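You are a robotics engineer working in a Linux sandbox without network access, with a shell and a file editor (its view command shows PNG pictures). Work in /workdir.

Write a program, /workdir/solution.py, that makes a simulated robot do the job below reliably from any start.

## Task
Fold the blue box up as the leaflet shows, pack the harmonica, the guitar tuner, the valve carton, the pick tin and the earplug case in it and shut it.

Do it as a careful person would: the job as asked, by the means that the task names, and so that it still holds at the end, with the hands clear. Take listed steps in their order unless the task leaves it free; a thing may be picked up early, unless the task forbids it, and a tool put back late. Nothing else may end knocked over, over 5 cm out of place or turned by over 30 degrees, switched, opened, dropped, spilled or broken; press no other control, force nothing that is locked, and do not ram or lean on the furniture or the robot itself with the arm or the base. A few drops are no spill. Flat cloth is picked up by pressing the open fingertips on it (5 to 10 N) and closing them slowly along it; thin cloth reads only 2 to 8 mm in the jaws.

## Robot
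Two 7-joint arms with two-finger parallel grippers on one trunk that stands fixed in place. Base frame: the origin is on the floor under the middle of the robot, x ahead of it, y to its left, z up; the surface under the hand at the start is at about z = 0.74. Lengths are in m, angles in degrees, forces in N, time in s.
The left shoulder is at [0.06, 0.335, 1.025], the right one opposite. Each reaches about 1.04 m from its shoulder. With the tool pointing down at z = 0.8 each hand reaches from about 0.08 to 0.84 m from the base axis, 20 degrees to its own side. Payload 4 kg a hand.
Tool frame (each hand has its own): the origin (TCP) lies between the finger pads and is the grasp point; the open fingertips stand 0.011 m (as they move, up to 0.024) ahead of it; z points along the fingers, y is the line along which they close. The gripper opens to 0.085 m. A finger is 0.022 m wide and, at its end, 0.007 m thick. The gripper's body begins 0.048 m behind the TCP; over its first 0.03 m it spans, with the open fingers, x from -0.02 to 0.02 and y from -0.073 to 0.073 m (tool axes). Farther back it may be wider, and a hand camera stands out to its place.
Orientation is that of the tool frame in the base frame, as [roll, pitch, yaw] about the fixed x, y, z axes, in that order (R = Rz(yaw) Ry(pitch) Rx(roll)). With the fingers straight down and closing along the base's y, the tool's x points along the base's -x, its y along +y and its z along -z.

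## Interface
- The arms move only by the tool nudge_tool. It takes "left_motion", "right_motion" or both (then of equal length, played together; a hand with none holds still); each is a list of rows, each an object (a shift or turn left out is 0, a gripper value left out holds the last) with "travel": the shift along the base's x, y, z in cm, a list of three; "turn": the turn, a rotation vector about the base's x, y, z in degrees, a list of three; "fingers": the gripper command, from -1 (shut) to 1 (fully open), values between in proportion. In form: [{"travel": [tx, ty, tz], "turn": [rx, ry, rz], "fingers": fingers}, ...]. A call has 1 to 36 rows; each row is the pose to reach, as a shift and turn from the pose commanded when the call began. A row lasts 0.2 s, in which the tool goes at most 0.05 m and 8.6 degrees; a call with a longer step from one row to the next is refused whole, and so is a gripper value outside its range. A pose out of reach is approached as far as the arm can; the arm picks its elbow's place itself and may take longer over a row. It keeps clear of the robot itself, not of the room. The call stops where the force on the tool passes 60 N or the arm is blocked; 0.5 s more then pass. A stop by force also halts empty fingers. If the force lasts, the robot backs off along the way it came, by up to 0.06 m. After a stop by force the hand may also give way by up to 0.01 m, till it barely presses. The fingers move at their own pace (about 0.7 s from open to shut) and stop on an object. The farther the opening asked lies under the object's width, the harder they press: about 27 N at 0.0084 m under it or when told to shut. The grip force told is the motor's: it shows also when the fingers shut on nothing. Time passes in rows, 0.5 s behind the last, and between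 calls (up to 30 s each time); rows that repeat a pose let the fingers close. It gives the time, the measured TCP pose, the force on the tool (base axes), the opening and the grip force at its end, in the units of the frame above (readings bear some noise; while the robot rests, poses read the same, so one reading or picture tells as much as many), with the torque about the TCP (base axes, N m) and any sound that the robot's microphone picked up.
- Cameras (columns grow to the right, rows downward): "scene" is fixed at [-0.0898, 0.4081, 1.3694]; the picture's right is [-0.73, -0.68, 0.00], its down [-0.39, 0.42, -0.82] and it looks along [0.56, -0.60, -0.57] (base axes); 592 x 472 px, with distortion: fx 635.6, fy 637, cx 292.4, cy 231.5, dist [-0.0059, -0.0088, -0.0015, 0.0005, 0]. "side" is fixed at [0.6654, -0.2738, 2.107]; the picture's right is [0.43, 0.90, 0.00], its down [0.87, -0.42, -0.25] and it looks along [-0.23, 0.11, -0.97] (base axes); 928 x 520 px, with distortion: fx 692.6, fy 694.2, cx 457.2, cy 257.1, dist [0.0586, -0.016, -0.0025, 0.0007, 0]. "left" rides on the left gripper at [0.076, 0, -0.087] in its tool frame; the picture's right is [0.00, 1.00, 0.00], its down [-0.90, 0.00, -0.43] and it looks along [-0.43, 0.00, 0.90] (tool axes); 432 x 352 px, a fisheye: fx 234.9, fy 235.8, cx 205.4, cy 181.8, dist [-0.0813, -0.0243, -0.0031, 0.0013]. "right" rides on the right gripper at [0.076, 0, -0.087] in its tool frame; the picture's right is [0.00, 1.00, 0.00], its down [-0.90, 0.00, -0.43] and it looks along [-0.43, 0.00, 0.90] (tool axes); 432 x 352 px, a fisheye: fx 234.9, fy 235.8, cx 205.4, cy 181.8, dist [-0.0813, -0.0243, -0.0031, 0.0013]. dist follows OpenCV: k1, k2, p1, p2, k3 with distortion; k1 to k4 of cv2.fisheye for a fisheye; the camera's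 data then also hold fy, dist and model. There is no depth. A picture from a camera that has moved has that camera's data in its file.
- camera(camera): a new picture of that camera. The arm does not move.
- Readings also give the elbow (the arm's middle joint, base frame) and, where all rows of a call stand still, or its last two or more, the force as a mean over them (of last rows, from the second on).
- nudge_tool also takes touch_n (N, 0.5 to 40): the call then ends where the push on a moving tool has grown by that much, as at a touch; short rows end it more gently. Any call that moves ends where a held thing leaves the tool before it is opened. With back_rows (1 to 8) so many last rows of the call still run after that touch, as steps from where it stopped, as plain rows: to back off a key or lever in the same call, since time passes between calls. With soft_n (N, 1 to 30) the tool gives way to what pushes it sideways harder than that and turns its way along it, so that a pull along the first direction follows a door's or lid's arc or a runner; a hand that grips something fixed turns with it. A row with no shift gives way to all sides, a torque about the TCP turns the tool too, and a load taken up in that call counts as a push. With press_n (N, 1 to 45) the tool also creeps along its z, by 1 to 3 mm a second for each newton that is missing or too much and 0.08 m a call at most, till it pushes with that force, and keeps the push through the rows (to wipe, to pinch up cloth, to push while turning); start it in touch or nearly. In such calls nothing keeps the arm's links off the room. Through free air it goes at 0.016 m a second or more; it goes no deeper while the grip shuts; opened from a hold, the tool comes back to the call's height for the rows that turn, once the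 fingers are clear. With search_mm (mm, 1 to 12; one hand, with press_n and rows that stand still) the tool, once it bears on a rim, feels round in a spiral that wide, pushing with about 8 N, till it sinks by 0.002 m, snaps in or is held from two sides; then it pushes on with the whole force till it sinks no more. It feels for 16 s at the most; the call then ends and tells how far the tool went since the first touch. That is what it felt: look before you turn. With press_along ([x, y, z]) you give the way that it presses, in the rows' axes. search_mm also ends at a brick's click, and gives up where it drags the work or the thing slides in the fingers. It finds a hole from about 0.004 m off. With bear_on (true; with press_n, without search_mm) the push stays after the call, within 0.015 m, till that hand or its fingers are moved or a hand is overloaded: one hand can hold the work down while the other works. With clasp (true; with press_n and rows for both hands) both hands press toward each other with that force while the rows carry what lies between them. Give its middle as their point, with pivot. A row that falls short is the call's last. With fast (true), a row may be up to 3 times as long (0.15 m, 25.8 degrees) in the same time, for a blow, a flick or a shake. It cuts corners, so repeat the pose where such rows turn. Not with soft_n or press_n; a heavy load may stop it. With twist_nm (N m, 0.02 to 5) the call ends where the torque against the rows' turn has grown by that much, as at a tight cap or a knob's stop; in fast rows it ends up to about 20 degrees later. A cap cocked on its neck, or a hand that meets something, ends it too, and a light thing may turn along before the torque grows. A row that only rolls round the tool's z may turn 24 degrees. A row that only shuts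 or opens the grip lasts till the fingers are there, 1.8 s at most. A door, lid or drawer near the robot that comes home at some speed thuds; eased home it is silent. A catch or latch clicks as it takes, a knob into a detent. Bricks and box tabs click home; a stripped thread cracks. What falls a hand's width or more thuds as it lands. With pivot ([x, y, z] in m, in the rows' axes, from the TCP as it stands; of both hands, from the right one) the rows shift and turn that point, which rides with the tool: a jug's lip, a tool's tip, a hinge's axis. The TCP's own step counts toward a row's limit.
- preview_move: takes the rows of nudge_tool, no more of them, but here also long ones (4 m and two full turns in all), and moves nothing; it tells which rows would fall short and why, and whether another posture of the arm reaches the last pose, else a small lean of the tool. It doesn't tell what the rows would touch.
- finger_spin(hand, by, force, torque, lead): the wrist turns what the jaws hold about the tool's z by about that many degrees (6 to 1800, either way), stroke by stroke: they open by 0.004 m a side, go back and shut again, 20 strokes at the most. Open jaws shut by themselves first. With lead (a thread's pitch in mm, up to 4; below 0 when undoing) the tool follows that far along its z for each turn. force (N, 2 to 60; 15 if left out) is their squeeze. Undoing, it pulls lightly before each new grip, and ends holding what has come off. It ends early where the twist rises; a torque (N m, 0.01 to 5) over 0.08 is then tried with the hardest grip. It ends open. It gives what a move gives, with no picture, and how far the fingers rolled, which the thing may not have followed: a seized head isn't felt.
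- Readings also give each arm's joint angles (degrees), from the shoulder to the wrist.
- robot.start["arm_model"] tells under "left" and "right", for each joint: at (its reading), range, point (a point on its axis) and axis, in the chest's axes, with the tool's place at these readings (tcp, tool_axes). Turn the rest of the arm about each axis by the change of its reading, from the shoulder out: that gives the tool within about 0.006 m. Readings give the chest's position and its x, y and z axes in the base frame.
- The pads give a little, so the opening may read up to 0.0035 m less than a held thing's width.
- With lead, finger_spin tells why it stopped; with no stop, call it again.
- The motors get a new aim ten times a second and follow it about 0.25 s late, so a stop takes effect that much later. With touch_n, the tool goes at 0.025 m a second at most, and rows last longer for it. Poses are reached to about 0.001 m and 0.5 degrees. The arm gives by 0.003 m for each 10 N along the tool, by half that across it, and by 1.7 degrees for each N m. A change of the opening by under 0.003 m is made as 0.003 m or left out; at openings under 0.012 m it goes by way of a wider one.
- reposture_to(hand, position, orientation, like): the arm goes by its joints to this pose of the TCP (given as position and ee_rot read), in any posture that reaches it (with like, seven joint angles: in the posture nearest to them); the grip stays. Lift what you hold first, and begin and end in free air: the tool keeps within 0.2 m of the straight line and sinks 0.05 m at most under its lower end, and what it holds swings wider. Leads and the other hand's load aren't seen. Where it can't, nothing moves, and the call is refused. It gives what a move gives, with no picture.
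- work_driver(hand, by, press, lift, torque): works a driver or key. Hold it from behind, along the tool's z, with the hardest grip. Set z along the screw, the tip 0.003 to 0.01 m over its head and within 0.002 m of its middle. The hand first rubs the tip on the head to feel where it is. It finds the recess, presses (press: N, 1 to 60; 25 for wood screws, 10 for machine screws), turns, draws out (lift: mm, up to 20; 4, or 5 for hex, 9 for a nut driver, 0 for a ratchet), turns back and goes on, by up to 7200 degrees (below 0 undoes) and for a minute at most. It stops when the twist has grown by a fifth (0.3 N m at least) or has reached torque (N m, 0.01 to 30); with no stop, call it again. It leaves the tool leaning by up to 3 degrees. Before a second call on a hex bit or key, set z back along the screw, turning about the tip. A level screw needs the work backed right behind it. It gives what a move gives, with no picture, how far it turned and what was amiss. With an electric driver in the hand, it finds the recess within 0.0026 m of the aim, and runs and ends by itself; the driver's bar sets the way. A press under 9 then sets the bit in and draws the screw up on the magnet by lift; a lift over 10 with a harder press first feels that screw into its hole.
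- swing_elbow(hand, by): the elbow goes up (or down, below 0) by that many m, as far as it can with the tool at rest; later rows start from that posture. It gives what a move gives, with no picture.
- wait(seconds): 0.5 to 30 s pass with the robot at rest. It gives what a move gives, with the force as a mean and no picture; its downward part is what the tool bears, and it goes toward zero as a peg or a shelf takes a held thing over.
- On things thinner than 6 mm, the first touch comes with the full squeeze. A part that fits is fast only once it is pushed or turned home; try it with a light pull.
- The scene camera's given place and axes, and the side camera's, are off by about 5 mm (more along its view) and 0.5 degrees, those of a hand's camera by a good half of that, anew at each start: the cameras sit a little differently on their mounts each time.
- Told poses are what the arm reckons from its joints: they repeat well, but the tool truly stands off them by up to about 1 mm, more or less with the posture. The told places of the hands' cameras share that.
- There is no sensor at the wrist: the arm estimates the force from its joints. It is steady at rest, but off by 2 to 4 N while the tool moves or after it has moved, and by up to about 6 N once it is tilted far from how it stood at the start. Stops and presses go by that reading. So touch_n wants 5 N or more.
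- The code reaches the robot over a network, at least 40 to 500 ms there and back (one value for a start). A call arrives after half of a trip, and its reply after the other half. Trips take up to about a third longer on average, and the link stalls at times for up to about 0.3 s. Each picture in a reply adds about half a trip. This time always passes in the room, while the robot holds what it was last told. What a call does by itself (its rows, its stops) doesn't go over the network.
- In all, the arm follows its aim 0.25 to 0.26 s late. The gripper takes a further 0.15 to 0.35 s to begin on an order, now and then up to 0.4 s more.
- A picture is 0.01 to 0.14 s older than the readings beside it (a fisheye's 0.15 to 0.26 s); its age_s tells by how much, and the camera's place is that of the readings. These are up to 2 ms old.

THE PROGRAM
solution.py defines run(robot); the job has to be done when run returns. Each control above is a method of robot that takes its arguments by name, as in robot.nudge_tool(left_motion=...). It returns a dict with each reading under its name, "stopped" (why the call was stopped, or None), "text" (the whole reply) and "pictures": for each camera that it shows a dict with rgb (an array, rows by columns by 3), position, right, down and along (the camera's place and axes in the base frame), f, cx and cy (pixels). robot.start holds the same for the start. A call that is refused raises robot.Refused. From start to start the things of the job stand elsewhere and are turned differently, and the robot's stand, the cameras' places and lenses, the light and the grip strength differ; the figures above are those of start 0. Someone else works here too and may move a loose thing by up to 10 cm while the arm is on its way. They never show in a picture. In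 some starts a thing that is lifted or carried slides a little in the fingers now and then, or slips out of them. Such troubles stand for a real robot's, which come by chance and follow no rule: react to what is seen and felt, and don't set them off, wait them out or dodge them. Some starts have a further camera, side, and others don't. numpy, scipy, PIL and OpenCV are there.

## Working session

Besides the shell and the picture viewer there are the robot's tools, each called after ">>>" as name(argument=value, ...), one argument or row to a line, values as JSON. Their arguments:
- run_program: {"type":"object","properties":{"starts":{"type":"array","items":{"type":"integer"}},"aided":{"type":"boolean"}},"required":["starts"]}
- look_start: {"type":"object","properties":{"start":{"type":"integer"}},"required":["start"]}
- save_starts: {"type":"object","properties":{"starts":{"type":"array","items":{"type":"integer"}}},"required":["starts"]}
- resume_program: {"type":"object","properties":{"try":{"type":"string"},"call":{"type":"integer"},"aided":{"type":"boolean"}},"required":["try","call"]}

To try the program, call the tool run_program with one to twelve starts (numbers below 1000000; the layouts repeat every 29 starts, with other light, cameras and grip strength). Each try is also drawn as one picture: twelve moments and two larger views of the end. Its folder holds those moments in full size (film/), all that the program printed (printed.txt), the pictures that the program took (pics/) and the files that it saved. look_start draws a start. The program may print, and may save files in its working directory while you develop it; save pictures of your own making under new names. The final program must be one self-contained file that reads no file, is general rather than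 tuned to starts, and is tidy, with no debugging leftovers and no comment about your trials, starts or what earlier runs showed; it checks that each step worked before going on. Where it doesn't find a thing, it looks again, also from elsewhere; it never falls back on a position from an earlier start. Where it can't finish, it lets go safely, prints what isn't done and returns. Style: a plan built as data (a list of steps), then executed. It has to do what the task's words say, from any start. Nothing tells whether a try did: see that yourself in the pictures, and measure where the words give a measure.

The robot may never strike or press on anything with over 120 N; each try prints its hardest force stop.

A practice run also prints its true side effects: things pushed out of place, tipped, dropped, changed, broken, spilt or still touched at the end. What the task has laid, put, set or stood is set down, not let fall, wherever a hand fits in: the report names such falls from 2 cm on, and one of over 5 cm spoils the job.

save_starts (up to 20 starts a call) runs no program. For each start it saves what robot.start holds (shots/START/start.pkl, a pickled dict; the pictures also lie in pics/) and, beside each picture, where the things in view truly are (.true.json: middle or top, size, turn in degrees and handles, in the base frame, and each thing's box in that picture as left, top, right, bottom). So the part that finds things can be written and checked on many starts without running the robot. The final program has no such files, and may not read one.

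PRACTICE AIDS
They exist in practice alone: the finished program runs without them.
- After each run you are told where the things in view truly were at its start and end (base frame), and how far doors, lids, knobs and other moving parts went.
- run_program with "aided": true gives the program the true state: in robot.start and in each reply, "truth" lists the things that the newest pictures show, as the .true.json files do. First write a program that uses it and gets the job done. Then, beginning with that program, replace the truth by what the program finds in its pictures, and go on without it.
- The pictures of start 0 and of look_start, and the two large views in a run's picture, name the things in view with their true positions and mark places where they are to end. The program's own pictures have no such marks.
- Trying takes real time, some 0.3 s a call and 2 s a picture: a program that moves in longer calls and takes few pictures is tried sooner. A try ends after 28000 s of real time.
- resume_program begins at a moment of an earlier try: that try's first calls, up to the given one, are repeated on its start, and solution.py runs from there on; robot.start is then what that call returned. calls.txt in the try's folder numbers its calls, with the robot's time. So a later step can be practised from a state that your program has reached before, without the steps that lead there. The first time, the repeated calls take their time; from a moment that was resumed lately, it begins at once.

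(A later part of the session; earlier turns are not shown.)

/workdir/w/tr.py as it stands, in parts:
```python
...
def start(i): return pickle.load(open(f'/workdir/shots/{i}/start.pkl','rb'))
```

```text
start 264: the program ran to its end; ended at 1215 s after 520 calls; force stops 0; side effects: none; picture: runs/099_start264/film.png
truly, at the start (base frame, m): blue box middle [0.61, -0.157, 0.741], turned 175.0 degrees; harmonica middle [0.468, 0.066, 0.749], turned -134.0 degrees; blue box inside top [0.609, -0.158, 0.743], turned 175.0 degrees; guitar tuner middle [0.621, 0.099, 0.748], turned -128.0 degrees; valve carton middle [0.402, 0.2, 0.752], turned -173.0 degrees; pick tin middle [0.712, 0.118, 0.749], turned 87.0 degrees; earplug case middle [0.521, 0.247, 0.749], turned 170.0 degrees; folded orange t-shirt middle [0.513, 0.44, 0.771], turned -89.0 degrees; blue box right side middle [0.487, -0.146, 0.741], turned to 0.0 degrees (shut 90.0, open 0.0); blue box right front ear middle [0.497, -0.039, 0.741], turned to -0.0 degrees (shut 90.0, open 0.0); folded orange t-shirt middle [0.523, 0.444, 0.75], turned -91.0 degrees; blue box right back ear middle [0.477, -0.253, 0.741], turned to 0.0 degrees (shut 90.0, open 0.0); blue box inner wall middle [0.624, 0.01, 0.741], turned to -0.0 degrees (shut 90.0, open 0.0); blue box front wall middle [0.619, -0.049, 0.741], turned to -0.0 degrees (shut 90.0, open 0.0); blue box wall top middle [0.622, -0.019, 0.741], turned to -0.0 degrees (shut 90.0, open 0.0); blue box back wall middle [0.6, -0.265, 0.741], turned to -0.0 degrees (shut 90.0, open 0.0)
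truly, at the end (base frame, m): blue box middle [0.468, -0.152, 0.741], turned -176.0 degrees; harmonica middle [0.468, -0.201, 0.752], turned -177.0 degrees; blue box inside top [0.468, -0.154, 0.743], turned -176.0 degrees; guitar tuner middle [0.49, -0.132, 0.751], turned 93.0 degrees; valve carton middle [0.447, -0.137, 0.755], turned 93.0 degrees; pick tin middle [0.415, -0.154, 0.752], turned 93.0 degrees; earplug case middle [0.527, -0.146, 0.752], turned -87.0 degrees; blue box wall top middle [0.463, -0.073, 0.795], turned to 90.0 degrees (shut 90.0, open 0.0); blue box front wall middle [0.463, -0.07, 0.768], turned to 89.5 degrees (shut 90.0, open 0.0); blue box inner wall middle [0.463, -0.077, 0.768], turned to 90.5 degrees (shut 90.0, open 0.0); blue box lid middle [0.468, -0.159, 0.793], turned to 93.1 degrees (shut 90.0, open 0.0); blue box lid flap middle [0.464, -0.081, 0.77], turned to 85.3 degrees (shut 90.0, open 0.0); blue box right front ear middle [0.396, -0.078, 0.768], turned to 89.6 degrees (shut 90.0, open 0.0); blue box left front ear middle [0.53, -0.069, 0.768], turned to 89.6 degrees (shut 90.0, open 0.0); blue box back wall middle [0.473, -0.234, 0.768], turned to 87.7 degrees (shut 90.0, open 0.0); blue box left back ear middle [0.54, -0.226, 0.768], turned to 89.5 degrees (shut 90.0, open 0.0)
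truly, parts that move: blue box right side turns from 90 (shut) to 0 (open) degrees: 0 at the start, 0 to 145.4 on the way, 89.6 at the end; blue box right front ear turns from 90 (shut) to 0 (open) degrees: -0 at the start, -25.6 to 147.9 on the way, 89.6 at the end; blue box right back ear turns from 90 (shut) to 0 (open) degrees: 0 at the start, -25.5 to 148.6 on the way, 89.5 at the end; blue box inner wall turns from 90 (shut) to 0 (open) degrees: -0 at the start, -0 to 151.8 on the way, 90.5 at the end; blue box front wall turns from 90 (shut) to 0 (open) degrees: -0 at the start, -0.2 to 90.5 on the way, 89.5 at the end; blue box wall top turns from 90 (shut) to 0 (open) degrees: -0 at the start, -0 to 95 on the way, 90 at the end; blue box back wall turns from 90 (shut) to 0 (open) degrees: -0 at the start, -0.4 to 90.5 on the way, 87.7 at the end; blue box right lid wing turns from 90 (shut) to 0 (open) degrees: 0 at the start, 0 to 163.4 on the way, 97.4 at the end
The box is folded, packed and shut.

start 265: the program ran to its end; ended at 1358 s after 522 calls; force stops 0; side effects: none; picture: runs/099_start265/film.png
truly, at the start (base frame, m): blue box middle [0.447, -0.155, 0.741], turned 160.0 degrees; harmonica middle [0.464, 0.22, 0.749], turned -112.0 degrees; blue box inside top [0.447, -0.157, 0.743], turned 160.0 degrees; guitar tuner middle [0.713, 0.231, 0.748], turned -170.0 degrees; valve carton middle [0.425, 0.341, 0.752], turned 114.0 degrees; pick tin middle [0.356, 0.138, 0.749], turned 169.0 degrees; earplug case middle [0.643, 0.299, 0.749], turned -119.0 degrees; blue box front wall middle [0.484, -0.053, 0.741], turned to -0.0 degrees (shut 90.0, open 0.0); blue box wall top middle [0.494, -0.025, 0.741],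 turned to -0.0 degrees (shut 90.0, open 0.0); blue box right side middle [0.331, -0.113, 0.741], turned to 0.0 degrees (shut 90.0, open 0.0); folded orange t-shirt middle [0.463, 0.54, 0.771], turned -89.0 degrees; blue box right front ear middle [0.368, -0.012, 0.741], turned to -0.0 degrees (shut 90.0, open 0.0); blue box back wall middle [0.411, -0.257, 0.741], turned to -0.0 degrees (shut 90.0, open 0.0); blue box inner wall middle [0.504, 0.003, 0.741], turned to -0.0 degrees (shut 90.0, open 0.0); blue box left side middle [0.563, -0.197, 0.741], turned to 0.0 degrees (shut 90.0, open 0.0); blue box left front ear middle [0.599, -0.096, 0.741], turned to -0.0 degrees (shut 90.0, open 0.0)
truly, at the end (base frame, m): blue box middle [0.472, -0.127, 0.741], turned -177.0 degrees; harmonica middle [0.47, -0.18, 0.752], turned 3.0 degrees; guitar tuner middle [0.495, -0.11, 0.751], turned 92.0 degrees; valve carton middle [0.447, -0.113, 0.755], turned 93.0 degrees; pick tin middle [0.414, -0.13, 0.752], turned -88.0 degrees; earplug case middle [0.533, -0.124, 0.752], turned -87.0 degrees; blue box wall top middle [0.468, -0.049, 0.795], turned to 90.0 degrees (shut 90.0, open 0.0); blue box front wall middle [0.468, -0.046, 0.768], turned to 89.5 degrees (shut 90.0, open 0.0); blue box inner wall middle [0.468, -0.052, 0.768], turned to 90.5 degrees (shut 90.0, open 0.0); blue box lid flap middle [0.468, -0.057, 0.771], turned to 85.5 degrees (shut 90.0, open 0.0); blue box lid middle [0.472, -0.134, 0.794], turned to 93.0 degrees (shut 90.0, open 0.0); blue box right front ear middle [0.401, -0.052, 0.768], turned to 89.6 degrees (shut 90.0, open 0.0); blue box left front ear middle [0.535, -0.046, 0.768], turned to 89.6 degrees (shut 90.0, open 0.0); blue box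 back wall middle [0.476, -0.21, 0.768], turned to 87.7 degrees (shut 90.0, open 0.0); blue box right back ear middle [0.408, -0.209, 0.768], turned to 89.5 degrees (shut 90.0, open 0.0); blue box left back ear middle [0.543, -0.202, 0.768], turned to 89.5 degrees (shut 90.0, open 0.0)
truly, parts that move: blue box front wall turns from 90 (shut) to 0 (open) degrees: -0 at the start, -0.2 to 90.5 on the way, 89.5 at the end; blue box wall top turns from 90 (shut) to 0 (open) degrees: -0 at the start, -0 to 95 on the way, 90 at the end; blue box right side turns from 90 (shut) to 0 (open) degrees: 0 at the start, 0 to 146.6 on the way, 89.6 at the end; blue box right front ear turns from 90 (shut) to 0 (open) degrees: -0 at the start, -27.9 to 148.1 on the way, 89.6 at the end; blue box back wall turns from 90 (shut) to 0 (open) degrees: -0 at the start, -0.6 to 90.5 on the way, 87.7 at the end; blue box inner wall turns from 90 (shut) to 0 (open) degrees: -0 at the start, -0 to 154.6 on the way, 90.5 at the end; blue box left side turns from 90 (shut) to 0 (open) degrees: 0 at the start, 0 to 146.6 on the way, 89.6 at the end; blue box left front ear turns from 90 (shut) to 0 (open) degrees: -0 at the start, -27.9 to 144.9 on the way, 89.6 at the end
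The box is folded, packed and shut.

start 266: the program ran to its end; ended at 1279 s after 511 calls; force stops 0; side effects: none; picture: runs/099_start266/film.png
truly, at the start (base frame, m): blue box middle [0.45, -0.14, 0.741], turned 160.0 degrees; harmonica middle [0.352, 0.144, 0.749], turned 111.0 degrees; blue box inside top [0.449, -0.142, 0.743], turned 160.0 degrees; guitar tuner middle [0.634, 0.181, 0.748], turned -34.0 degrees; valve carton middle [0.553, 0.195, 0.752], turned -82.0 degrees; pick tin middle [0.392, 0.251, 0.749], turned -125.0 degrees; earplug case middle [0.487, 0.146, 0.749], turned 44.0 degrees; blue box left side middle [0.566, -0.182, 0.741], turned to 0.0 degrees (shut 90.0, open 0.0); orange t-shirt middle [0.665, 0.444, 0.778], its own corners (two of the hem, then the upper outer ends) [[0.653, 0.425, 0.745], [0.662, 0.477, 0.746], [0.636, 0.533, 0.745], [0.726, 0.395, 0.745]], the middle of its top edge [0.658, 0.47, 0.813], 18% lying open; blue box left front ear middle [0.602, -0.08, 0.741], turned to -0.0 degrees (shut 90.0, open 0.0); blue box front wall middle [0.486, -0.038, 0.741], turned to -0.0 degrees (shut 90.0, open 0.0); blue box wall top middle [0.496, -0.01, 0.741], turned to -0.0 degrees (shut 90.0, open 0.0); blue box left back ear middle [0.53, -0.283, 0.741], turned to 0.0 degrees (shut 90.0, open 0.0); card tray middle [0.665, 0.455, 0.762], turned -90.0 degrees; blue box back wall middle [0.414, -0.242, 0.741], turned to -0.0 degrees (shut 90.0, open 0.0); folded orange t-shirt middle [0.413, 0.49, 0.771], turned -89.0 degrees
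truly, at the end (base frame, m): blue box middle [0.469, -0.154, 0.741], turned -177.0 degrees; harmonica middle [0.472, -0.204, 0.752], turned -178.0 degrees; blue box inside top [0.47, -0.155, 0.743], turned -177.0 degrees; guitar tuner middle [0.494, -0.135, 0.751], turned -88.0 degrees; valve carton middle [0.446, -0.138, 0.755], turned -88.0 degrees; pick tin middle [0.407, -0.155, 0.752], turned -87.0 degrees; earplug case middle [0.531, -0.15, 0.752], turned 93.0 degrees; blue box wall top middle [0.466, -0.075, 0.795], turned to 90.3 degrees (shut 90.0, open 0.0); blue box front wall middle [0.466, -0.072, 0.768], turned to 89.5 degrees (shut 90.0, open 0.0); blue box inner wall middle [0.466, -0.079, 0.768], turned to 90.2 degrees (shut 90.0, open 0.0); blue box lid middle [0.47, -0.161, 0.793], turned to 93.2 degrees (shut 90.0, open 0.0); blue box lid flap middle [0.466, -0.083, 0.77], turned to 85.2 degrees (shut 90.0, open 0.0); blue box right front ear middle [0.398, -0.079, 0.768], turned to 89.6 degrees (shut 90.0, open 0.0); blue box left front ear middle [0.533, -0.072, 0.768], turned to 89.6 degrees (shut 90.0, open 0.0); blue box back wall middle [0.473, -0.236, 0.768], turned to 87.7 degrees (shut 90.0, open 0.0); blue box right back ear middle [0.406, -0.235, 0.768], turned to 89.5 degrees (shut 90.0, open 0.0)
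truly, parts that move: blue box left side turns from 90 (shut) to 0 (open) degrees: 0 at the start, 0 to 146.5 on the way, 89.7 at the end; blue box left front ear turns from 90 (shut) to 0 (open) degrees: -0 at the start, -27.9 to 147.3 on the way, 89.6 at the end; blue box front wall turns from 90 (shut) to 0 (open) degrees: -0 at the start, -0.2 to 90.5 on the way, 89.5 at the end; blue box wall top turns from 90 (shut) to 0 (open) degrees: -0 at the start, -0 to 95 on the way, 90.3 at the end; blue box left back ear turns from 90 (shut) to 0 (open) degrees: 0 at the start, -27.9 to 146.5 on the way, 89.5 at the end; blue box back wall turns from 90 (shut) to 0 (open) degrees: -0 at the start, -0.3 to 90.4 on the way, 87.7 at the end; blue box inner wall turns from 90 (shut) to 0 (open) degrees: -0 at the start, -0 to 154.9 on the way, 90.2 at the end; blue box right side turns from 90 (shut) to 0 (open) degrees: 0 at the start, 0 to 146.9 on the way, 89.6 at the end
The box is folded, packed and shut.

start 267: the program ran to its end; ended at 1428 s after 561 calls; force stops 0; side effects: none; picture: runs/099_start267/film.png
truly, at the start (base frame, m): blue box middle [0.417, -0.084, 0.741], turned -177.0 degrees; harmonica middle [0.444, 0.328, 0.749], turned -118.0 degrees; blue box inside top [0.417, -0.086, 0.743], turned -177.0 degrees; guitar tuner middle [0.537, 0.329, 0.748], turned 120.0 degrees; valve carton middle [0.466, 0.191, 0.752], turned -62.0 degrees; pick tin middle [0.55, 0.139, 0.749], turned 91.0 degrees; earplug case middle [0.689, 0.13, 0.749], turned -82.0 degrees; blue box left side middle [0.54, -0.079, 0.741], turned to 0.0 degrees (shut 90.0, open 0.0); blue box front wall middle [0.412, 0.024, 0.741], turned to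 -0.0 degrees (shut 90.0, open 0.0); blue box left front ear middle [0.535, 0.029, 0.741], turned to -0.0 degrees (shut 90.0, open 0.0); blue box wall top middle [0.41, 0.054, 0.741], turned to -0.0 degrees (shut 90.0, open 0.0); blue box back wall middle [0.422, -0.193, 0.741], turned to -0.0 degrees (shut 90.0, open 0.0); blue box inner wall middle [0.409, 0.083, 0.741], turned to -0.0 degrees (shut 90.0, open 0.0); blue box left back ear middle [0.545, -0.186, 0.741], turned to 0.0 degrees (shut 90.0, open 0.0); blue box right side middle [0.294, -0.09, 0.741], turned to -0.0 degrees (shut 90.0, open 0.0); blue box right front ear middle [0.289, 0.017, 0.741], turned to -0.0 degrees (shut 90.0, open 0.0)
truly, at the end (base frame, m): blue box middle [0.473, -0.078, 0.741], turned -177.0 degrees; harmonica middle [0.476, -0.13, 0.752], turned -176.0 degrees; blue box inside top [0.474, -0.08, 0.743], turned -177.0 degrees; guitar tuner middle [0.498, -0.058, 0.751], turned 93.0 degrees; valve carton middle [0.449, -0.062, 0.755], turned -87.0 degrees; pick tin middle [0.412, -0.08, 0.752], turned 94.0 degrees; earplug case middle [0.535, -0.073, 0.752], turned -85.0 degrees; blue box wall top middle [0.469, 0.0, 0.794], turned to 90.8 degrees (shut 90.0, open 0.0); blue box front wall middle [0.469, 0.004, 0.768], turned to 89.5 degrees (shut 90.0, open 0.0); blue box inner wall middle [0.469, -0.003, 0.768], turned to 89.7 degrees (shut 90.0, open 0.0); blue box lid flap middle [0.469, -0.008, 0.767], turned to 84.0 degrees (shut 90.0, open 0.0); blue box right front ear middle [0.402, -0.004, 0.768], turned to 89.6 degrees (shut 90.0, open 0.0); blue box lid middle [0.474, -0.085, 0.792], turned to 94.4 degrees (shut 90.0, open 0.0); blue box left front ear middle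 [0.536, 0.004, 0.768], turned to 89.6 degrees (shut 90.0, open 0.0); blue box back wall middle [0.478, -0.161, 0.768], turned to 87.8 degrees (shut 90.0, open 0.0); blue box left back ear middle [0.545, -0.152, 0.768], turned to 89.5 degrees (shut 90.0, open 0.0)
truly, parts that move: blue box left side turns from 90 (shut) to 0 (open) degrees: 0 at the start, 0 to 146.1 on the way, 89.6 at the end; blue box front wall turns from 90 (shut) to 0 (open) degrees: -0 at the start, -0.2 to 90.5 on the way, 89.5 at the end; blue box left front ear turns from 90 (shut) to 0 (open) degrees: -0 at the start, -27.5 to 146.2 on the way, 89.6 at the end; blue box wall top turns from 90 (shut) to 0 (open) degrees: -0 at the start, -0 to 95 on the way, 90.8 at the end; blue box back wall turns from 90 (shut) to 0 (open) degrees: -0 at the start, -0.6 to 90.4 on the way, 87.8 at the end; blue box inner wall turns from 90 (shut) to 0 (open) degrees: -0 at the start, -0 to 154.9 on the way, 89.7 at the end; blue box left back ear turns from 90 (shut) to 0 (open) degrees: 0 at the start, -27.5 to 146.2 on the way, 89.5 at the end; blue box right side turns from 90 (shut) to 0 (open) degrees: -0 at the start, -0 to 146 on the way, 89.6 at the end
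roll the inner wall in and lock it: the left hand was stopped: stopped in row 2 (left hand): the held thing left the tool; the commanded pose is now the measured one; the front wall stands at 50 degrees
shut the lid: the lid does not go down; the lid stands at 81 degrees
shut the lid: the lid does not go down; the lid stands at 78 degrees
The box is folded, packed and shut.

start 268: the program ran to its end; ended at 1287 s after 515 calls; force stops 0; side effects: none; picture: runs/099_start268/film.png
truly, at the start (base frame, m): blue box middle [0.51, -0.109, 0.741], turned 179.0 degrees; harmonica middle [0.398, 0.235, 0.749], turned 78.0 degrees; blue box inside top [0.51, -0.111, 0.743], turned 179.0 degrees; guitar tuner middle [0.597, 0.263, 0.748], turned -50.0 degrees; valve carton middle [0.359, 0.084, 0.752], turned 120.0 degrees; pick tin middle [0.495, 0.231, 0.749], turned 20.0 degrees; earplug case middle [0.514, 0.144, 0.749], turned 36.0 degrees; blue box back wall middle [0.508, -0.217, 0.741], turned to -0.0 degrees (shut 90.0, open 0.0); folded orange t-shirt middle [0.463, 0.54, 0.771], turned -89.0 degrees; blue box left side middle [0.633, -0.111, 0.741], turned to 0.0 degrees (shut 90.0, open 0.0); blue box front wall middle [0.511, -0.001, 0.741], turned to -0.0 degrees (shut 90.0, open 0.0); blue box left back ear middle [0.631, -0.218, 0.741], turned to 0.0 degrees (shut 90.0, open 0.0); folded orange t-shirt middle [0.473, 0.545, 0.75], turned -91.0 degrees; blue box right side middle [0.386, -0.107, 0.741], turned to 0.0 degrees (shut 90.0, open 0.0); blue box wall top middle [0.511, 0.029, 0.741], turned to -0.0 degrees (shut 90.0, open 0.0); blue box left front ear middle [0.634, -0.003, 0.741], turned to -0.0 degrees (shut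 90.0, open 0.0)
truly, at the end (base frame, m): blue box middle [0.473, -0.128, 0.741], turned -177.0 degrees; harmonica middle [0.473, -0.178, 0.752], turned -178.0 degrees; guitar tuner middle [0.498, -0.107, 0.751], turned -88.0 degrees; valve carton middle [0.45, -0.111, 0.755], turned 92.0 degrees; pick tin middle [0.411, -0.127, 0.752], turned 92.0 degrees; earplug case middle [0.536, -0.122, 0.752], turned 92.0 degrees; blue box wall top middle [0.469, -0.049, 0.794], turned to 90.8 degrees (shut 90.0, open 0.0); blue box front wall middle [0.469, -0.046, 0.768], turned to 89.5 degrees (shut 90.0, open 0.0); blue box inner wall middle [0.469, -0.053, 0.768], turned to 89.7 degrees (shut 90.0, open 0.0); blue box lid flap middle [0.469, -0.057, 0.77], turned to 85.4 degrees (shut 90.0, open 0.0); blue box lid middle [0.473, -0.135, 0.793], turned to 93.1 degrees (shut 90.0, open 0.0); blue box right front ear middle [0.402, -0.053, 0.768], turned to 89.6 degrees (shut 90.0, open 0.0); blue box left front ear middle [0.536, -0.046, 0.768], turned to 89.6 degrees (shut 90.0, open 0.0); blue box back wall middle [0.477, -0.21, 0.768], turned to 87.7 degrees (shut 90.0, open 0.0); blue box right back ear middle [0.409, -0.209, 0.768], turned to 89.5 degrees (shut 90.0, open 0.0); blue box left back ear middle [0.544, -0.203, 0.768], turned to 89.5 degrees (shut 90.0, open 0.0)
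truly, parts that move: blue box back wall turns from 90 (shut) to 0 (open) degrees: -0 at the start, -0.5 to 90.5 on the way, 87.7 at the end; blue box left side turns from 90 (shut) to 0 (open) degrees: 0 at the start, 0 to 143.7 on the way, 89.6 at the end; blue box front wall turns from 90 (shut) to 0 (open) degrees: -0 at the start, -0.2 to 90.5 on the way, 89.5 at the end; blue box left back ear turns from 90 (shut) to 0 (open) degrees: 0 at the start, -20.9 to 150.8 on the way, 89.5 at the end; blue box right side turns from 90 (shut) to 0 (open) degrees: 0 at the start, 0 to 146.8 on the way, 89.7 at the end; blue box wall top turns from 90 (shut) to 0 (open) degrees: -0 at the start, -0.1 to 95 on the way, 90.8 at the end; blue box left front ear turns from 90 (shut) to 0 (open) degrees: -0 at the start, -20.9 to 148.1 on the way, 89.6 at the end; blue box right back ear turns from 90 (shut) to 0 (open) degrees: 0 at the start, -27.9 to 144.5 on the way, 89.5 at the end
The box is folded, packed and shut.

start 269: the program ran to its end; ended at 1400 s after 517 calls; force stops 0; side effects: none; picture: runs/099_start269/film.png
truly, at the start (base frame, m): blue box middle [0.446, -0.095, 0.741], turned 169.0 degrees; harmonica middle [0.327, 0.153, 0.749], turned -54.0 degrees; blue box inside top [0.446, -0.097, 0.743], turned 169.0 degrees; guitar tuner middle [0.558, 0.131, 0.748], turned -160.0 degrees; valve carton middle [0.397, 0.346, 0.752], turned -73.0 degrees; pick tin middle [0.507, 0.279, 0.749], turned -93.0 degrees; earplug case middle [0.414, 0.251, 0.749], turned 3.0 degrees; orange t-shirt middle [0.665, 0.495, 0.778], its own corners (two of the hem, then the upper outer ends) [[0.653, 0.476, 0.745], [0.662, 0.527, 0.746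], [0.635, 0.583, 0.745], [0.726, 0.445, 0.745]], the middle of its top edge [0.658, 0.52, 0.813], 18% lying open; blue box back wall middle [0.425, -0.202, 0.741], turned to -0.0 degrees (shut 90.0, open 0.0); blue box front wall middle [0.467, 0.011, 0.741], turned to -0.0 degrees (shut 90.0, open 0.0); blue box left side middle [0.567, -0.119, 0.741], turned to 0.0 degrees (shut 90.0, open 0.0); card tray middle [0.665, 0.505, 0.762], turned -90.0 degrees; blue box right side middle [0.325, -0.072, 0.741], turned to 0.0 degrees (shut 90.0, open 0.0); folded orange t-shirt middle [0.413, 0.54, 0.771], turned -89.0 degrees; blue box wall top middle [0.473, 0.04, 0.741], turned to -0.0 degrees (shut 90.0, open 0.0); blue box left back ear middle [0.546, -0.224, 0.741], turned to 0.0 degrees (shut 90.0, open 0.0)
truly, at the end (base frame, m): blue box middle [0.472, -0.127, 0.741], turned -177.0 degrees; harmonica middle [0.473, -0.177, 0.752], turned 4.0 degrees; blue box inside top [0.472, -0.129, 0.743], turned -177.0 degrees; guitar tuner middle [0.495, -0.107, 0.751], turned 92.0 degrees; valve carton middle [0.447, -0.111, 0.755], turned -87.0 degrees; pick tin middle [0.409, -0.128, 0.752], turned -86.0 degrees; earplug case middle [0.533, -0.121, 0.752], turned 93.0 degrees; blue box wall top middle [0.468, -0.048, 0.795], turned to 89.9 degrees (shut 90.0, open 0.0); blue box front wall middle [0.468, -0.045, 0.768], turned to 89.5 degrees (shut 90.0, open 0.0); blue box inner wall middle [0.468, -0.052, 0.768], turned to 90.5 degrees (shut 90.0, open 0.0); blue box lid middle [0.472, -0.134, 0.794], turned to 92.9 degrees (shut 90.0, open 0.0); blue box lid flap middle [0.468, -0.056, 0.771], turned to 85.6 degrees (shut 90.0, open 0.0); blue box right front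 ear middle [0.4, -0.052, 0.768], turned to 89.6 degrees (shut 90.0, open 0.0); blue box left front ear middle [0.535, -0.045, 0.768], turned to 89.6 degrees (shut 90.0, open 0.0); blue box back wall middle [0.476, -0.209, 0.768], turned to 87.7 degrees (shut 90.0, open 0.0); blue box right back ear middle [0.409, -0.209, 0.768], turned to 89.5 degrees (shut 90.0, open 0.0)
truly, parts that move: blue box back wall turns from 90 (shut) to 0 (open) degrees: -0 at the start, -0.4 to 90.5 on the way, 87.7 at the end; blue box front wall turns from 90 (shut) to 0 (open) degrees: -0 at the start, -0.2 to 90.5 on the way, 89.5 at the end; blue box left side turns from 90 (shut) to 0 (open) degrees: 0 at the start, 0 to 146.6 on the way, 89.6 at the end; blue box right side turns from 90 (shut) to 0 (open) degrees: 0 at the start, 0 to 146.7 on the way, 89.6 at the end; blue box wall top turns from 90 (shut) to 0 (open) degrees: -0 at the start, -0 to 95 on the way, 89.9 at the end; blue box left back ear turns from 90 (shut) to 0 (open) degrees: 0 at the start, -27.9 to 148.1 on the way, 89.4 at the end; blue box right back ear turns from 90 (shut) to 0 (open) degrees: 0 at the start, -27.9 to 147.7 on the way, 89.5 at the end; blue box left front ear turns from 90 (shut) to 0 (open) degrees: -0 at the start, -27.9 to 146.3 on the way, 89.6 at the end
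The box is folded, packed and shut.

start 270: the program ran to its end; ended at 1254 s after 507 calls; force stops 0; side effects: none; picture: runs/099_start270/film.png
truly, at the start (base frame, m): blue box middle [0.423, -0.178, 0.741], turned 154.0 degrees; harmonica middle [0.334, 0.234, 0.749], turned 53.0 degrees; blue box inside top [0.422, -0.179, 0.743], turned 154.0 degrees; guitar tuner middle [0.436, 0.252, 0.748], turned 101.0 degrees; valve carton middle [0.459, 0.087, 0.752], turned 12.0 degrees; pick tin middle [0.557, 0.087, 0.749], turned -94.0 degrees; earplug case middle [0.513, 0.181, 0.749], turned 91.0 degrees; blue box left side middle [0.534, -0.231, 0.741], turned to 0.0 degrees (shut 90.0, open 0.0); blue box left front ear middle [0.58, -0.134, 0.741], turned to -0.0 degrees (shut 90.0, open 0.0); blue box front wall middle [0.47, -0.08, 0.741], turned to -0.0 degrees (shut 90.0, open 0.0); blue box wall top middle [0.483, -0.053, 0.741], turned to -0.0 degrees (shut 90.0, open 0.0); blue box left back ear middle [0.488, -0.328, 0.741], turned to 0.0 degrees (shut 90.0, open 0.0); blue box inner wall middle [0.495, -0.027, 0.741], turned to -0.0 degrees (shut 90.0, open 0.0); blue box back wall middle [0.376, -0.275, 0.741], turned to -0.0 degrees (shut 90.0, open 0.0); blue box right side middle [0.312, -0.125, 0.741], turned to 0.0 degrees (shut 90.0, open 0.0); blue box right front ear middle [0.358, -0.028, 0.741], turned to -0.0 degrees (shut 90.0, open 0.0)
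truly, at the end (base frame, m): blue box middle [0.469, -0.181, 0.741], turned -178.0 degrees; harmonica middle [0.468, -0.232, 0.752], turned 3.0 degrees; blue box inside top [0.469, -0.183, 0.743], turned -178.0 degrees; guitar tuner middle [0.493, -0.163, 0.751], turned 92.0 degrees; valve carton middle [0.445, -0.165, 0.755], turned -87.0 degrees; pick tin middle [0.407, -0.182, 0.752], turned -87.0 degrees; earplug case middle [0.531, -0.177, 0.752], turned 92.0 degrees; blue box wall top middle [0.466, -0.103, 0.795], turned to 90.2 degrees (shut 90.0, open 0.0); blue box front wall middle [0.466, -0.1, 0.768], turned to 89.5 degrees (shut 90.0, open 0.0); blue box inner wall middle [0.466, -0.106, 0.768], turned to 90.2 degrees (shut 90.0, open 0.0); blue box lid flap middle [0.466, -0.111, 0.771], turned to 85.6 degrees (shut 90.0, open 0.0); blue box lid middle [0.469, -0.188, 0.794], turned to 92.8 degrees (shut 90.0, open 0.0); blue box right front ear middle [0.399, -0.106, 0.768], turned to 89.6 degrees (shut 90.0, open 0.0); blue box left front ear middle [0.533, -0.1, 0.768], turned to 89.6 degrees (shut 90.0, open 0.0); blue box back wall middle [0.472, -0.264, 0.768], turned to 87.7 degrees (shut 90.0, open 0.0); blue box right back ear middle [0.405, -0.262, 0.768], turned to 89.5 degrees (shut 90.0, open 0.0)
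truly, parts that move: blue box left side turns from 90 (shut) to 0 (open) degrees: 0 at the start, 0 to 146.2 on the way, 89.6 at the end; blue box left front ear turns from 90 (shut) to 0 (open) degrees: -0 at the start, -27.8 to 145.8 on the way, 89.6 at the end; blue box front wall turns from 90 (shut) to 0 (open) degrees: -0 at the start, -0.2 to 90.5 on the way, 89.5 at the end; blue box wall top turns from 90 (shut) to 0 (open) degrees: -0 at the start, -0.2 to 94.7 on the way, 90.2 at the end; blue box left back ear turns from 90 (shut) to 0 (open) degrees: 0 at the start, -27.8 to 148.1 on the way, 89.5 at the end; blue box inner wall turns from 90 (shut) to 0 (open) degrees: -0 at the start, -0 to 154.5 on the way, 90.2 at the end; blue box back wall turns from 90 (shut) to 0 (open) degrees: -0 at the start, -0.4 to 90.5 on the way, 87.7 at the end; blue box right side turns from 90 (shut) to 0 (open) degrees: 0 at the start, 0 to 146.7 on the way, 89.6 at the end
The box is folded, packed and shut.

start 271: the program ran to its end; ended at 1228 s after 516 calls; force stops 0; side effects: none; picture: runs/099_start271/film.png
truly, at the start (base frame, m): blue box middle [0.567, -0.096, 0.741], turned -180.0 degrees; harmonica middle [0.477, 0.17, 0.749], turned 128.0 degrees; blue box inside top [0.567, -0.098, 0.743], turned -180.0 degrees; guitar tuner middle [0.68, 0.346, 0.748], turned -63.0 degrees; valve carton middle [0.598, 0.289, 0.752], turned 56.0 degrees; pick tin middle [0.709, 0.237, 0.749], turned 76.0 degrees; earplug case middle [0.512, 0.311, 0.749], turned -42.0 degrees; blue box right side middle [0.443, -0.097, 0.741], turned to 0.0 degrees (shut 90.0, open 0.0); blue box right back ear middle [0.444, -0.204, 0.741],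 turned to 0.0 degrees (shut 90.0, open 0.0); blue box right front ear middle [0.443, 0.011, 0.741], turned to -0.0 degrees (shut 90.0, open 0.0); folded orange t-shirt middle [0.563, 0.591, 0.771], turned -89.0 degrees; blue box back wall middle [0.567, -0.204, 0.741], turned to -0.0 degrees (shut 90.0, open 0.0); blue box front wall middle [0.566, 0.012, 0.741], turned to -0.0 degrees (shut 90.0, open 0.0); blue box right lid wing middle [0.456, -0.311, 0.741], turned to 0.0 degrees (shut 90.0, open 0.0); folded orange t-shirt middle [0.573, 0.595, 0.75], turned -91.0 degrees; blue box wall top middle [0.566, 0.042, 0.741], turned to -0.0 degrees (shut 90.0, open 0.0)
truly, at the end (base frame, m): blue box middle [0.514, -0.073, 0.741], turned -176.0 degrees; harmonica middle [0.517, -0.121, 0.752], turned -176.0 degrees; blue box inside top [0.514, -0.074, 0.743], turned -176.0 degrees; guitar tuner middle [0.537, -0.054, 0.751], turned -87.0 degrees; valve carton middle [0.492, -0.055, 0.755], turned -86.0 degrees; pick tin middle [0.461, -0.074, 0.752], turned 94.0 degrees; earplug case middle [0.575, -0.065, 0.752], turned -86.0 degrees; blue box wall top middle [0.51, 0.006, 0.794], turned to 91.0 degrees (shut 90.0, open 0.0); blue box front wall middle [0.509, 0.009, 0.768], turned to 89.5 degrees (shut 90.0, open 0.0); blue box inner wall middle [0.51, 0.002, 0.768], turned to 89.5 degrees (shut 90.0, open 0.0); blue box lid flap middle [0.51, -0.002, 0.77], turned to 85.3 degrees (shut 90.0, open 0.0); blue box lid middle [0.515, -0.08, 0.793], turned to 93.1 degrees (shut 90.0, open 0.0); blue box right front ear middle [0.442, 0.001, 0.768], turned to 89.6 degrees (shut 90.0, open 0.0); blue box back wall middle [0.519, -0.155, 0.768], turned to 87.7 degrees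 (shut 90.0, open 0.0); blue box right back ear middle [0.452, -0.155, 0.768], turned to 89.5 degrees (shut 90.0, open 0.0); blue box left back ear middle [0.586, -0.147, 0.768], turned to 89.5 degrees (shut 90.0, open 0.0)
truly, parts that move: blue box right side turns from 90 (shut) to 0 (open) degrees: 0 at the start, 0 to 146.2 on the way, 89.6 at the end; blue box right back ear turns from 90 (shut) to 0 (open) degrees: 0 at the start, -27.8 to 148.4 on the way, 89.5 at the end; blue box right front ear turns from 90 (shut) to 0 (open) degrees: -0 at the start, -27.9 to 147 on the way, 89.6 at the end; blue box back wall turns from 90 (shut) to 0 (open) degrees: -0 at the start, -0.5 to 90.4 on the way, 87.7 at the end; blue box front wall turns from 90 (shut) to 0 (open) degrees: -0 at the start, -0.2 to 90.6 on the way, 89.5 at the end; blue box right lid wing turns from 90 (shut) to 0 (open) degrees: 0 at the start, 0 to 164.2 on the way, 97.9 at the end; blue box wall top turns from 90 (shut) to 0 (open) degrees: -0 at the start, -0.2 to 95 on the way, 91 at the end; blue box inner wall turns from 90 (shut) to 0 (open) degrees: -0 at the start, -0 to 150.5 on the way, 89.5 at the end
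The box is folded, packed and shut.

start 279: the program ran to its end; ended at 1230 s after 530 calls; force stops 0; side effects: none; picture: runs/099_start279/film.png
truly, at the start (base frame, m): blue box middle [0.597, -0.159, 0.741], turned -174.0 degrees; harmonica middle [0.409, 0.067, 0.749], turned -107.0 degrees; blue box inside top [0.598, -0.161, 0.743], turned -174.0 degrees; guitar tuner middle [0.695, 0.081, 0.748], turned -40.0 degrees; valve carton middle [0.571, 0.193, 0.752], turned 35.0 degrees; pick tin middle [0.498, 0.092, 0.749], turned 106.0 degrees; earplug case middle [0.464, 0.256, 0.749], turned 116.0 degrees; blue box right side middle [0.475, -0.171, 0.741], turned to 0.0 degrees (shut 90.0, open 0.0); blue box right back ear middle [0.486, -0.278, 0.741], turned to 0.0 degrees (shut 90.0, open 0.0); folded orange t-shirt middle [0.513, 0.441, 0.771], turned -89.0 degrees; blue box back wall middle [0.608, -0.267, 0.741], turned to -0.0 degrees (shut 90.0, open 0.0); folded orange t-shirt middle [0.523, 0.445, 0.75], turned -91.0 degrees; blue box right front ear middle [0.465, -0.064, 0.741], turned to -0.0 degrees (shut 90.0, open 0.0); blue box right lid wing middle [0.507, -0.384, 0.741], turned to 0.0 degrees (shut 90.0, open 0.0); blue box front wall middle [0.587, -0.052, 0.741], turned to -0.0 degrees (shut 90.0, open 0.0); blue box lid middle [0.618, -0.37, 0.741], turned to 0.0 degrees (shut 90.0, open 0.0)
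truly, at the end (base frame, m): blue box middle [0.471, -0.153, 0.741], turned -177.0 degrees; harmonica middle [0.469, -0.202, 0.752], turned 3.0 degrees; blue box inside top [0.471, -0.155, 0.743], turned -177.0 degrees; guitar tuner middle [0.495, -0.132, 0.751], turned -88.0 degrees; valve carton middle [0.447, -0.136, 0.755], turned -87.0 degrees; pick tin middle [0.409, -0.152, 0.752], turned 93.0 degrees; earplug case middle [0.531, -0.147, 0.752], turned 93.0 degrees; blue box wall top middle [0.466, -0.075, 0.795], turned to 89.8 degrees (shut 90.0, open 0.0); blue box front wall middle [0.466, -0.072, 0.768], turned to 89.5 degrees (shut 90.0, open 0.0); blue box inner wall middle [0.467, -0.078, 0.768], turned to 90.7 degrees (shut 90.0, open 0.0); blue box lid flap middle [0.467, -0.083, 0.77], turned to 85.3 degrees (shut 90.0, open 0.0); blue box lid middle [0.471, -0.16, 0.793], turned to 93.1 degrees (shut 90.0, open 0.0); blue box right front ear middle [0.399, -0.079, 0.768], turned to 89.6 degrees (shut 90.0, open 0.0); blue box left front ear middle [0.534, -0.071, 0.768], turned to 89.6 degrees (shut 90.0, open 0.0); blue box back wall middle [0.475, -0.236, 0.768], turned to 87.7 degrees (shut 90.0, open 0.0); blue box right back ear middle [0.408, -0.235, 0.768], turned to 89.5 degrees (shut 90.0, open 0.0)
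truly, parts that move: blue box right side turns from 90 (shut) to 0 (open) degrees: 0 at the start, 0 to 147.1 on the way, 89.6 at the end; blue box right back ear turns from 90 (shut) to 0 (open) degrees: 0 at the start, -29.1 to 148.7 on the way, 89.5 at the end; blue box back wall turns from 90 (shut) to 0 (open) degrees: -0 at the start, -0.3 to 90.5 on the way, 87.7 at the end; blue box right front ear turns from 90 (shut) to 0 (open) degrees: -0 at the start, -29.2 to 146.9 on the way, 89.6 at the end; blue box right lid wing turns from 90 (shut) to 0 (open) degrees: 0 at the start, 0 to 164.8 on the way, 98.3 at the end; blue box front wall turns from 90 (shut) to 0 (open) degrees: -0 at the start, -0.2 to 90.5 on the way, 89.5 at the end; blue box lid turns from 90 (shut) to 0 (open) degrees: 0 at the start, -0.2 to 93.1 on the way, 93.1 at the end; blue box wall top turns from 90 (shut) to 0 (open) degrees: -0 at the start, -0.1 to 94.6 on the way, 89.8 at the end
pack the harmonica: the left hand was stopped: stopped in row 5 (left hand): the held thing left the tool; the commanded pose is now the measured one; it is not seen in its place
The box is folded, packed and shut.
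```

```bash
cd /workdir/runs/099_start267 && tail -75 calls.txt | awk '{printf "%s:%s:%s ",$1,$2,substr($4,1,3)}'; python - <<'E'
import glob,os,json,numpy as np
from PIL import Image,ImageDraw
cams=[(int(l.split()[0]),l.split()[1]) for l in open('calls.txt') if l.split()[3]=='camera']
fs=sorted(f for f in glob.glob('pics/*.png') if not os.path.basename(f).startswith('000'))
sel=list(zip(cams,fs))[-8:]
W=Image.new('RGB',(432*4,352*2))
for k,((n,t),f) in enumerate(sel):
    im=Image.open(f).convert('RGB'); ImageDraw.Draw(im).text((5,5),f'{n} {t} {f[-9:-4]}',fill='yellow'); W.paste(im,(432*(k//2),352*(k%2)))
W.save('/workdir/w/a.png')
E
```

```text
487:1232.4:nud 488:1233.6:wai 489:1233.8:cam 490:1241.2:nud 491:1242.5:wai 492:1242.7:cam 493:1246.5:nud 494:1247.7:wai 495:1247.9:cam 496:1250.2:nud 497:1251.4:wai 498:1251.6:cam 499:1254.0:nud 500:1255.9:nud 501:1257.9:nud 502:1259.0:nud 503:1265.5:nud 504:1266.8:nud 505:1269.3:nud 506:1271.0:nud 507:1272.8:nud 508:1275.8:nud 509:1278.3:nud 510:1279.5:wai 511:1279.7:cam 512:1281.0:wai 513:1281.2:cam 514:1300.3:nud 515:1301.9:nud 516:1303.1:wai 517:1303.3:cam 518:1304.7:wai 519:1304.9:cam 520:1312.4:nud 521:1316.5:nud 522:1324.2:nud 523:1326.5:nud 524:1328.6:nud 525:1331.7:nud 526:1333.2:nud 527:1336.9:nud 528:1338.4:nud 529:1340.1:nud 530:1341.6:nud 531:1343.1:nud 532:1344.9:nud 533:1347.2:nud 534:1351.5:nud 535:1352.7:wai 536:1352.9:cam 537:1354.2:wai 538:1354.4:cam 539:1363.3:nud 540:1364.9:nud 541:1366.4:nud 542:1368.2:nud 543:1369.7:nud 544:1374.0:nud 545:1375.3:wai 546:1375.5:cam 547:1376.8:wai 548:1377.0:cam 549:1386.1:nud 550:1387.6:nud 551:1389.1:nud 552:1390.6:nud 553:1391.8:nud 554:1417.5:wai 555:1419.2:nud 556:1420.7:nud 557:1425.0:nud 558:1426.2:wai 559:1426.4:cam 560:1427.7:wai 561:1427.9:cam 
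```

View /workdir/w/a.png

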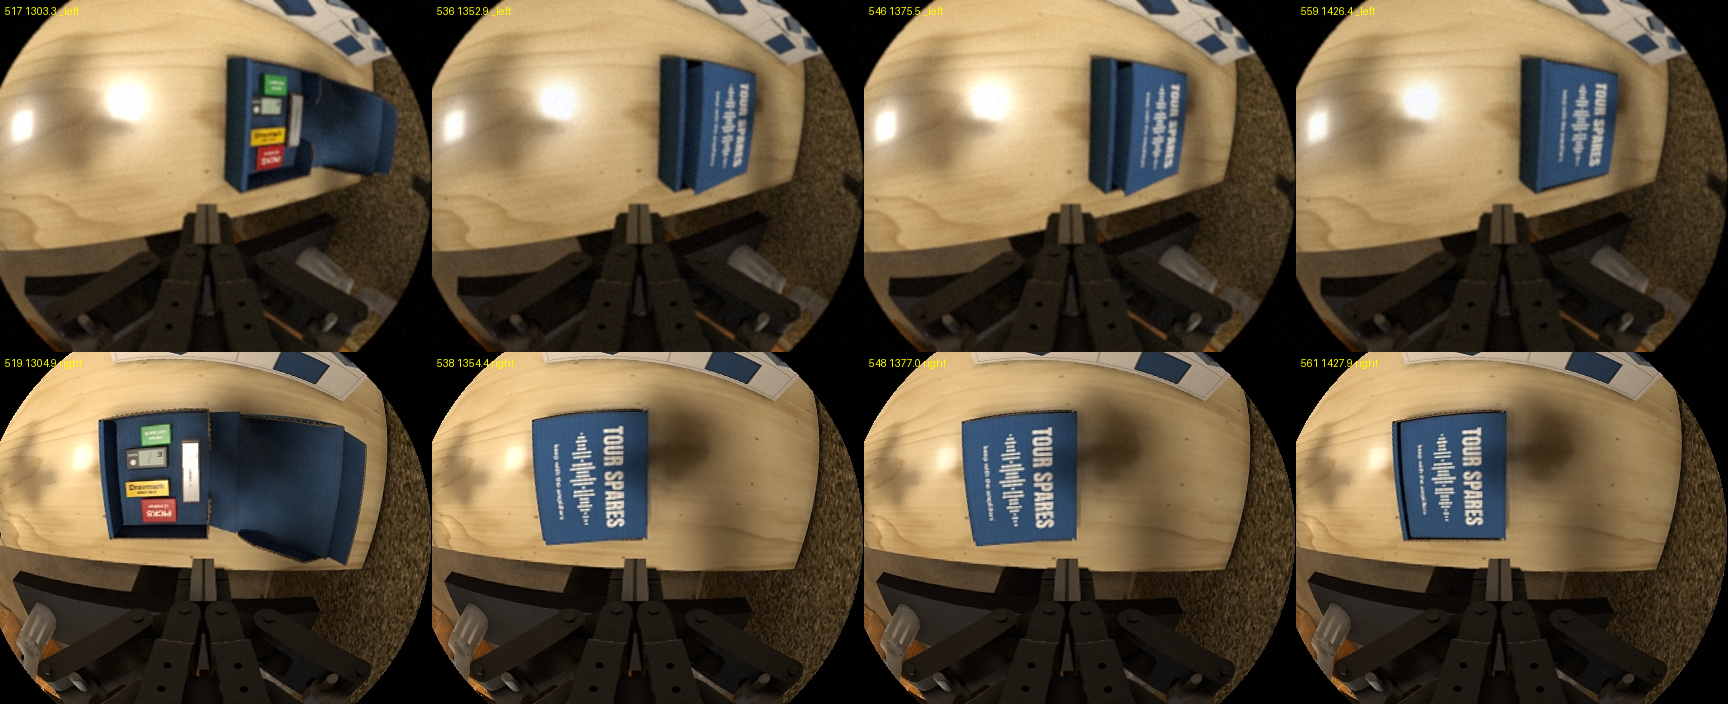

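```bash
cd /workdir && cat > solution.py <<'E'
def run(robot):
    print([l for l in robot.start["text"].splitlines() if any(k in l for k in ("position", "force", "stop", "touch", "heard"))])
    seen = {}
    for cam in ("scene", "left", "right"):
        r = robot.camera(camera=cam)
        tr = r["truth"]
        for t in (tr if isinstance(tr, list) else sum([v if isinstance(v, list) else [v] for v in tr.values()], [])):
            if isinstance(t, dict) and any(k in t.get("name", "") for k in ("lid", "back wall", "side", "inner", "ear")):
                seen[t["name"]] = (t.get("now"), t.get("centre"))
    for k, v in seen.items():
        print(k, v)
E
grep -n "truth" w/dev.py | head
```

```text
19:        t=o.get('truth')
```

>>> resume_program(
  try="099_start267",
  call=532,
  aided=true,
)

```text
start 267: the program ran to its end; ended at 1346 s after 3 calls; force stops 0; side effects: spares box lid is still touched; picture: runs/100_start267/film.png
truly, at the start (base frame, m): blue box middle [0.417, -0.084, 0.741], turned -177.0 degrees; harmonica middle [0.444, 0.328, 0.749], turned -118.0 degrees; blue box inside top [0.417, -0.086, 0.743], turned -177.0 degrees; guitar tuner middle [0.537, 0.329, 0.748], turned 120.0 degrees; valve carton middle [0.466, 0.191, 0.752], turned -62.0 degrees; pick tin middle [0.55, 0.139, 0.749], turned 91.0 degrees; earplug case middle [0.689, 0.13, 0.749], turned -82.0 degrees; blue box left side middle [0.54, -0.079, 0.741], turned to 0.0 degrees (shut 90.0, open 0.0); blue box front wall middle [0.412, 0.024, 0.741], turned to -0.0 degrees (shut 90.0, open 0.0); blue box left front ear middle [0.535, 0.029, 0.741], turned to -0.0 degrees (shut 90.0, open 0.0); blue box wall top middle [0.41, 0.054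, 0.741], turned to -0.0 degrees (shut 90.0, open 0.0); blue box back wall middle [0.422, -0.193, 0.741], turned to -0.0 degrees (shut 90.0, open 0.0); blue box inner wall middle [0.409, 0.083, 0.741], turned to -0.0 degrees (shut 90.0, open 0.0); blue box left back ear middle [0.545, -0.186, 0.741], turned to 0.0 degrees (shut 90.0, open 0.0); blue box right side middle [0.294, -0.09, 0.741], turned to -0.0 degrees (shut 90.0, open 0.0); blue box right front ear middle [0.289, 0.017, 0.741], turned to -0.0 degrees (shut 90.0, open 0.0)
truly, at the end (base frame, m): blue box middle [0.473, -0.078, 0.741], turned -177.0 degrees; harmonica middle [0.476, -0.13, 0.752], turned -176.0 degrees; guitar tuner middle [0.498, -0.059, 0.751], turned 93.0 degrees; valve carton middle [0.449, -0.062, 0.755], turned -87.0 degrees; pick tin middle [0.411, -0.08, 0.752], turned 94.0 degrees; earplug case middle [0.535, -0.073, 0.752], turned -85.0 degrees; blue box lid middle [0.474, -0.087, 0.808], turned to 83.2 degrees (shut 90.0, open 0.0); blue box wall top middle [0.469, 0.0, 0.794], turned to 92.2 degrees (shut 90.0, open 0.0); blue box lid flap middle [0.469, -0.009, 0.799], turned to 92.6 degrees (shut 90.0, open 0.0); blue box front wall middle [0.469, 0.003, 0.768], turned to 89.5 degrees (shut 90.0, open 0.0); blue box inner wall middle [0.469, -0.004, 0.768], turned to 87.1 degrees (shut 90.0, open 0.0); blue box right lid wing middle [0.386, -0.086, 0.788], turned to 100.9 degrees (shut 90.0, open 0.0); blue box right front ear middle [0.402, -0.004, 0.768], turned to 89.6 degrees (shut 90.0, open 0.0); blue box back wall middle [0.478, -0.161, 0.768], turned to 86.9 degrees (shut 90.0, open 0.0); blue box left front ear middle [0.536, 0.004, 0.768], turned to 89.6 degrees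 (shut 90.0, open 0.0); blue box left lid wing middle [0.562, -0.075, 0.788], turned to 99.4 degrees (shut 90.0, open 0.0)
truly, parts that move: blue box left side turns from 90 (shut) to 0 (open) degrees: 0 at the start, 0 to 146.1 on the way, 89.6 at the end; blue box front wall turns from 90 (shut) to 0 (open) degrees: -0 at the start, -0.2 to 90.5 on the way, 89.5 at the end; blue box left front ear turns from 90 (shut) to 0 (open) degrees: -0 at the start, -27.5 to 146.2 on the way, 89.6 at the end; blue box wall top turns from 90 (shut) to 0 (open) degrees: -0 at the start, -0 to 95 on the way, 92.2 at the end; blue box back wall turns from 90 (shut) to 0 (open) degrees: -0 at the start, -0.6 to 90.4 on the way, 86.9 at the end; blue box inner wall turns from 90 (shut) to 0 (open) degrees: -0 at the start, -0 to 154.9 on the way, 87.1 at the end; blue box left back ear turns from 90 (shut) to 0 (open) degrees: 0 at the start, -27.5 to 146.2 on the way, 89.5 at the end; blue box right side turns from 90 (shut) to 0 (open) degrees: -0 at the start, -0 to 146 on the way, 89.6 at the end
['left_position: [0.4642, 0.043, 0.8279]', 'left_force: [0.2, -2.0, 1.8]', 'left_gripper_force: 17.3', 'right_position: [0.4723, -0.0866, 0.8349]', 'right_force: [-2.0, 0.5, 4.9]', 'right_gripper_force: 13.0', 'chest position: [-0.0001, -0.0001, 1.0247]', "stopped in row 4 (right hand): the force on the tool changed by as much as was asked; the commanded pose now lies on the row's line, as far along as the tool got"]
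blue box inside (None, None)
earplug case (None, [0.535, -0.073, 0.752])
blue box lid (83.2, [0.474, -0.087, 0.808])
blue box lid flap (92.6, [0.469, -0.009, 0.799])
blue box inner wall (87.1, [0.469, -0.004, 0.768])
blue box right lid wing (100.9, [0.386, -0.086, 0.788])
blue box right front ear (89.6, [0.402, -0.004, 0.768])
blue box back wall (86.9, [0.478, -0.161, 0.768])
blue box left front ear (89.6, [0.536, 0.004, 0.768])
blue box left lid wing (99.4, [0.562, -0.075, 0.788])
```

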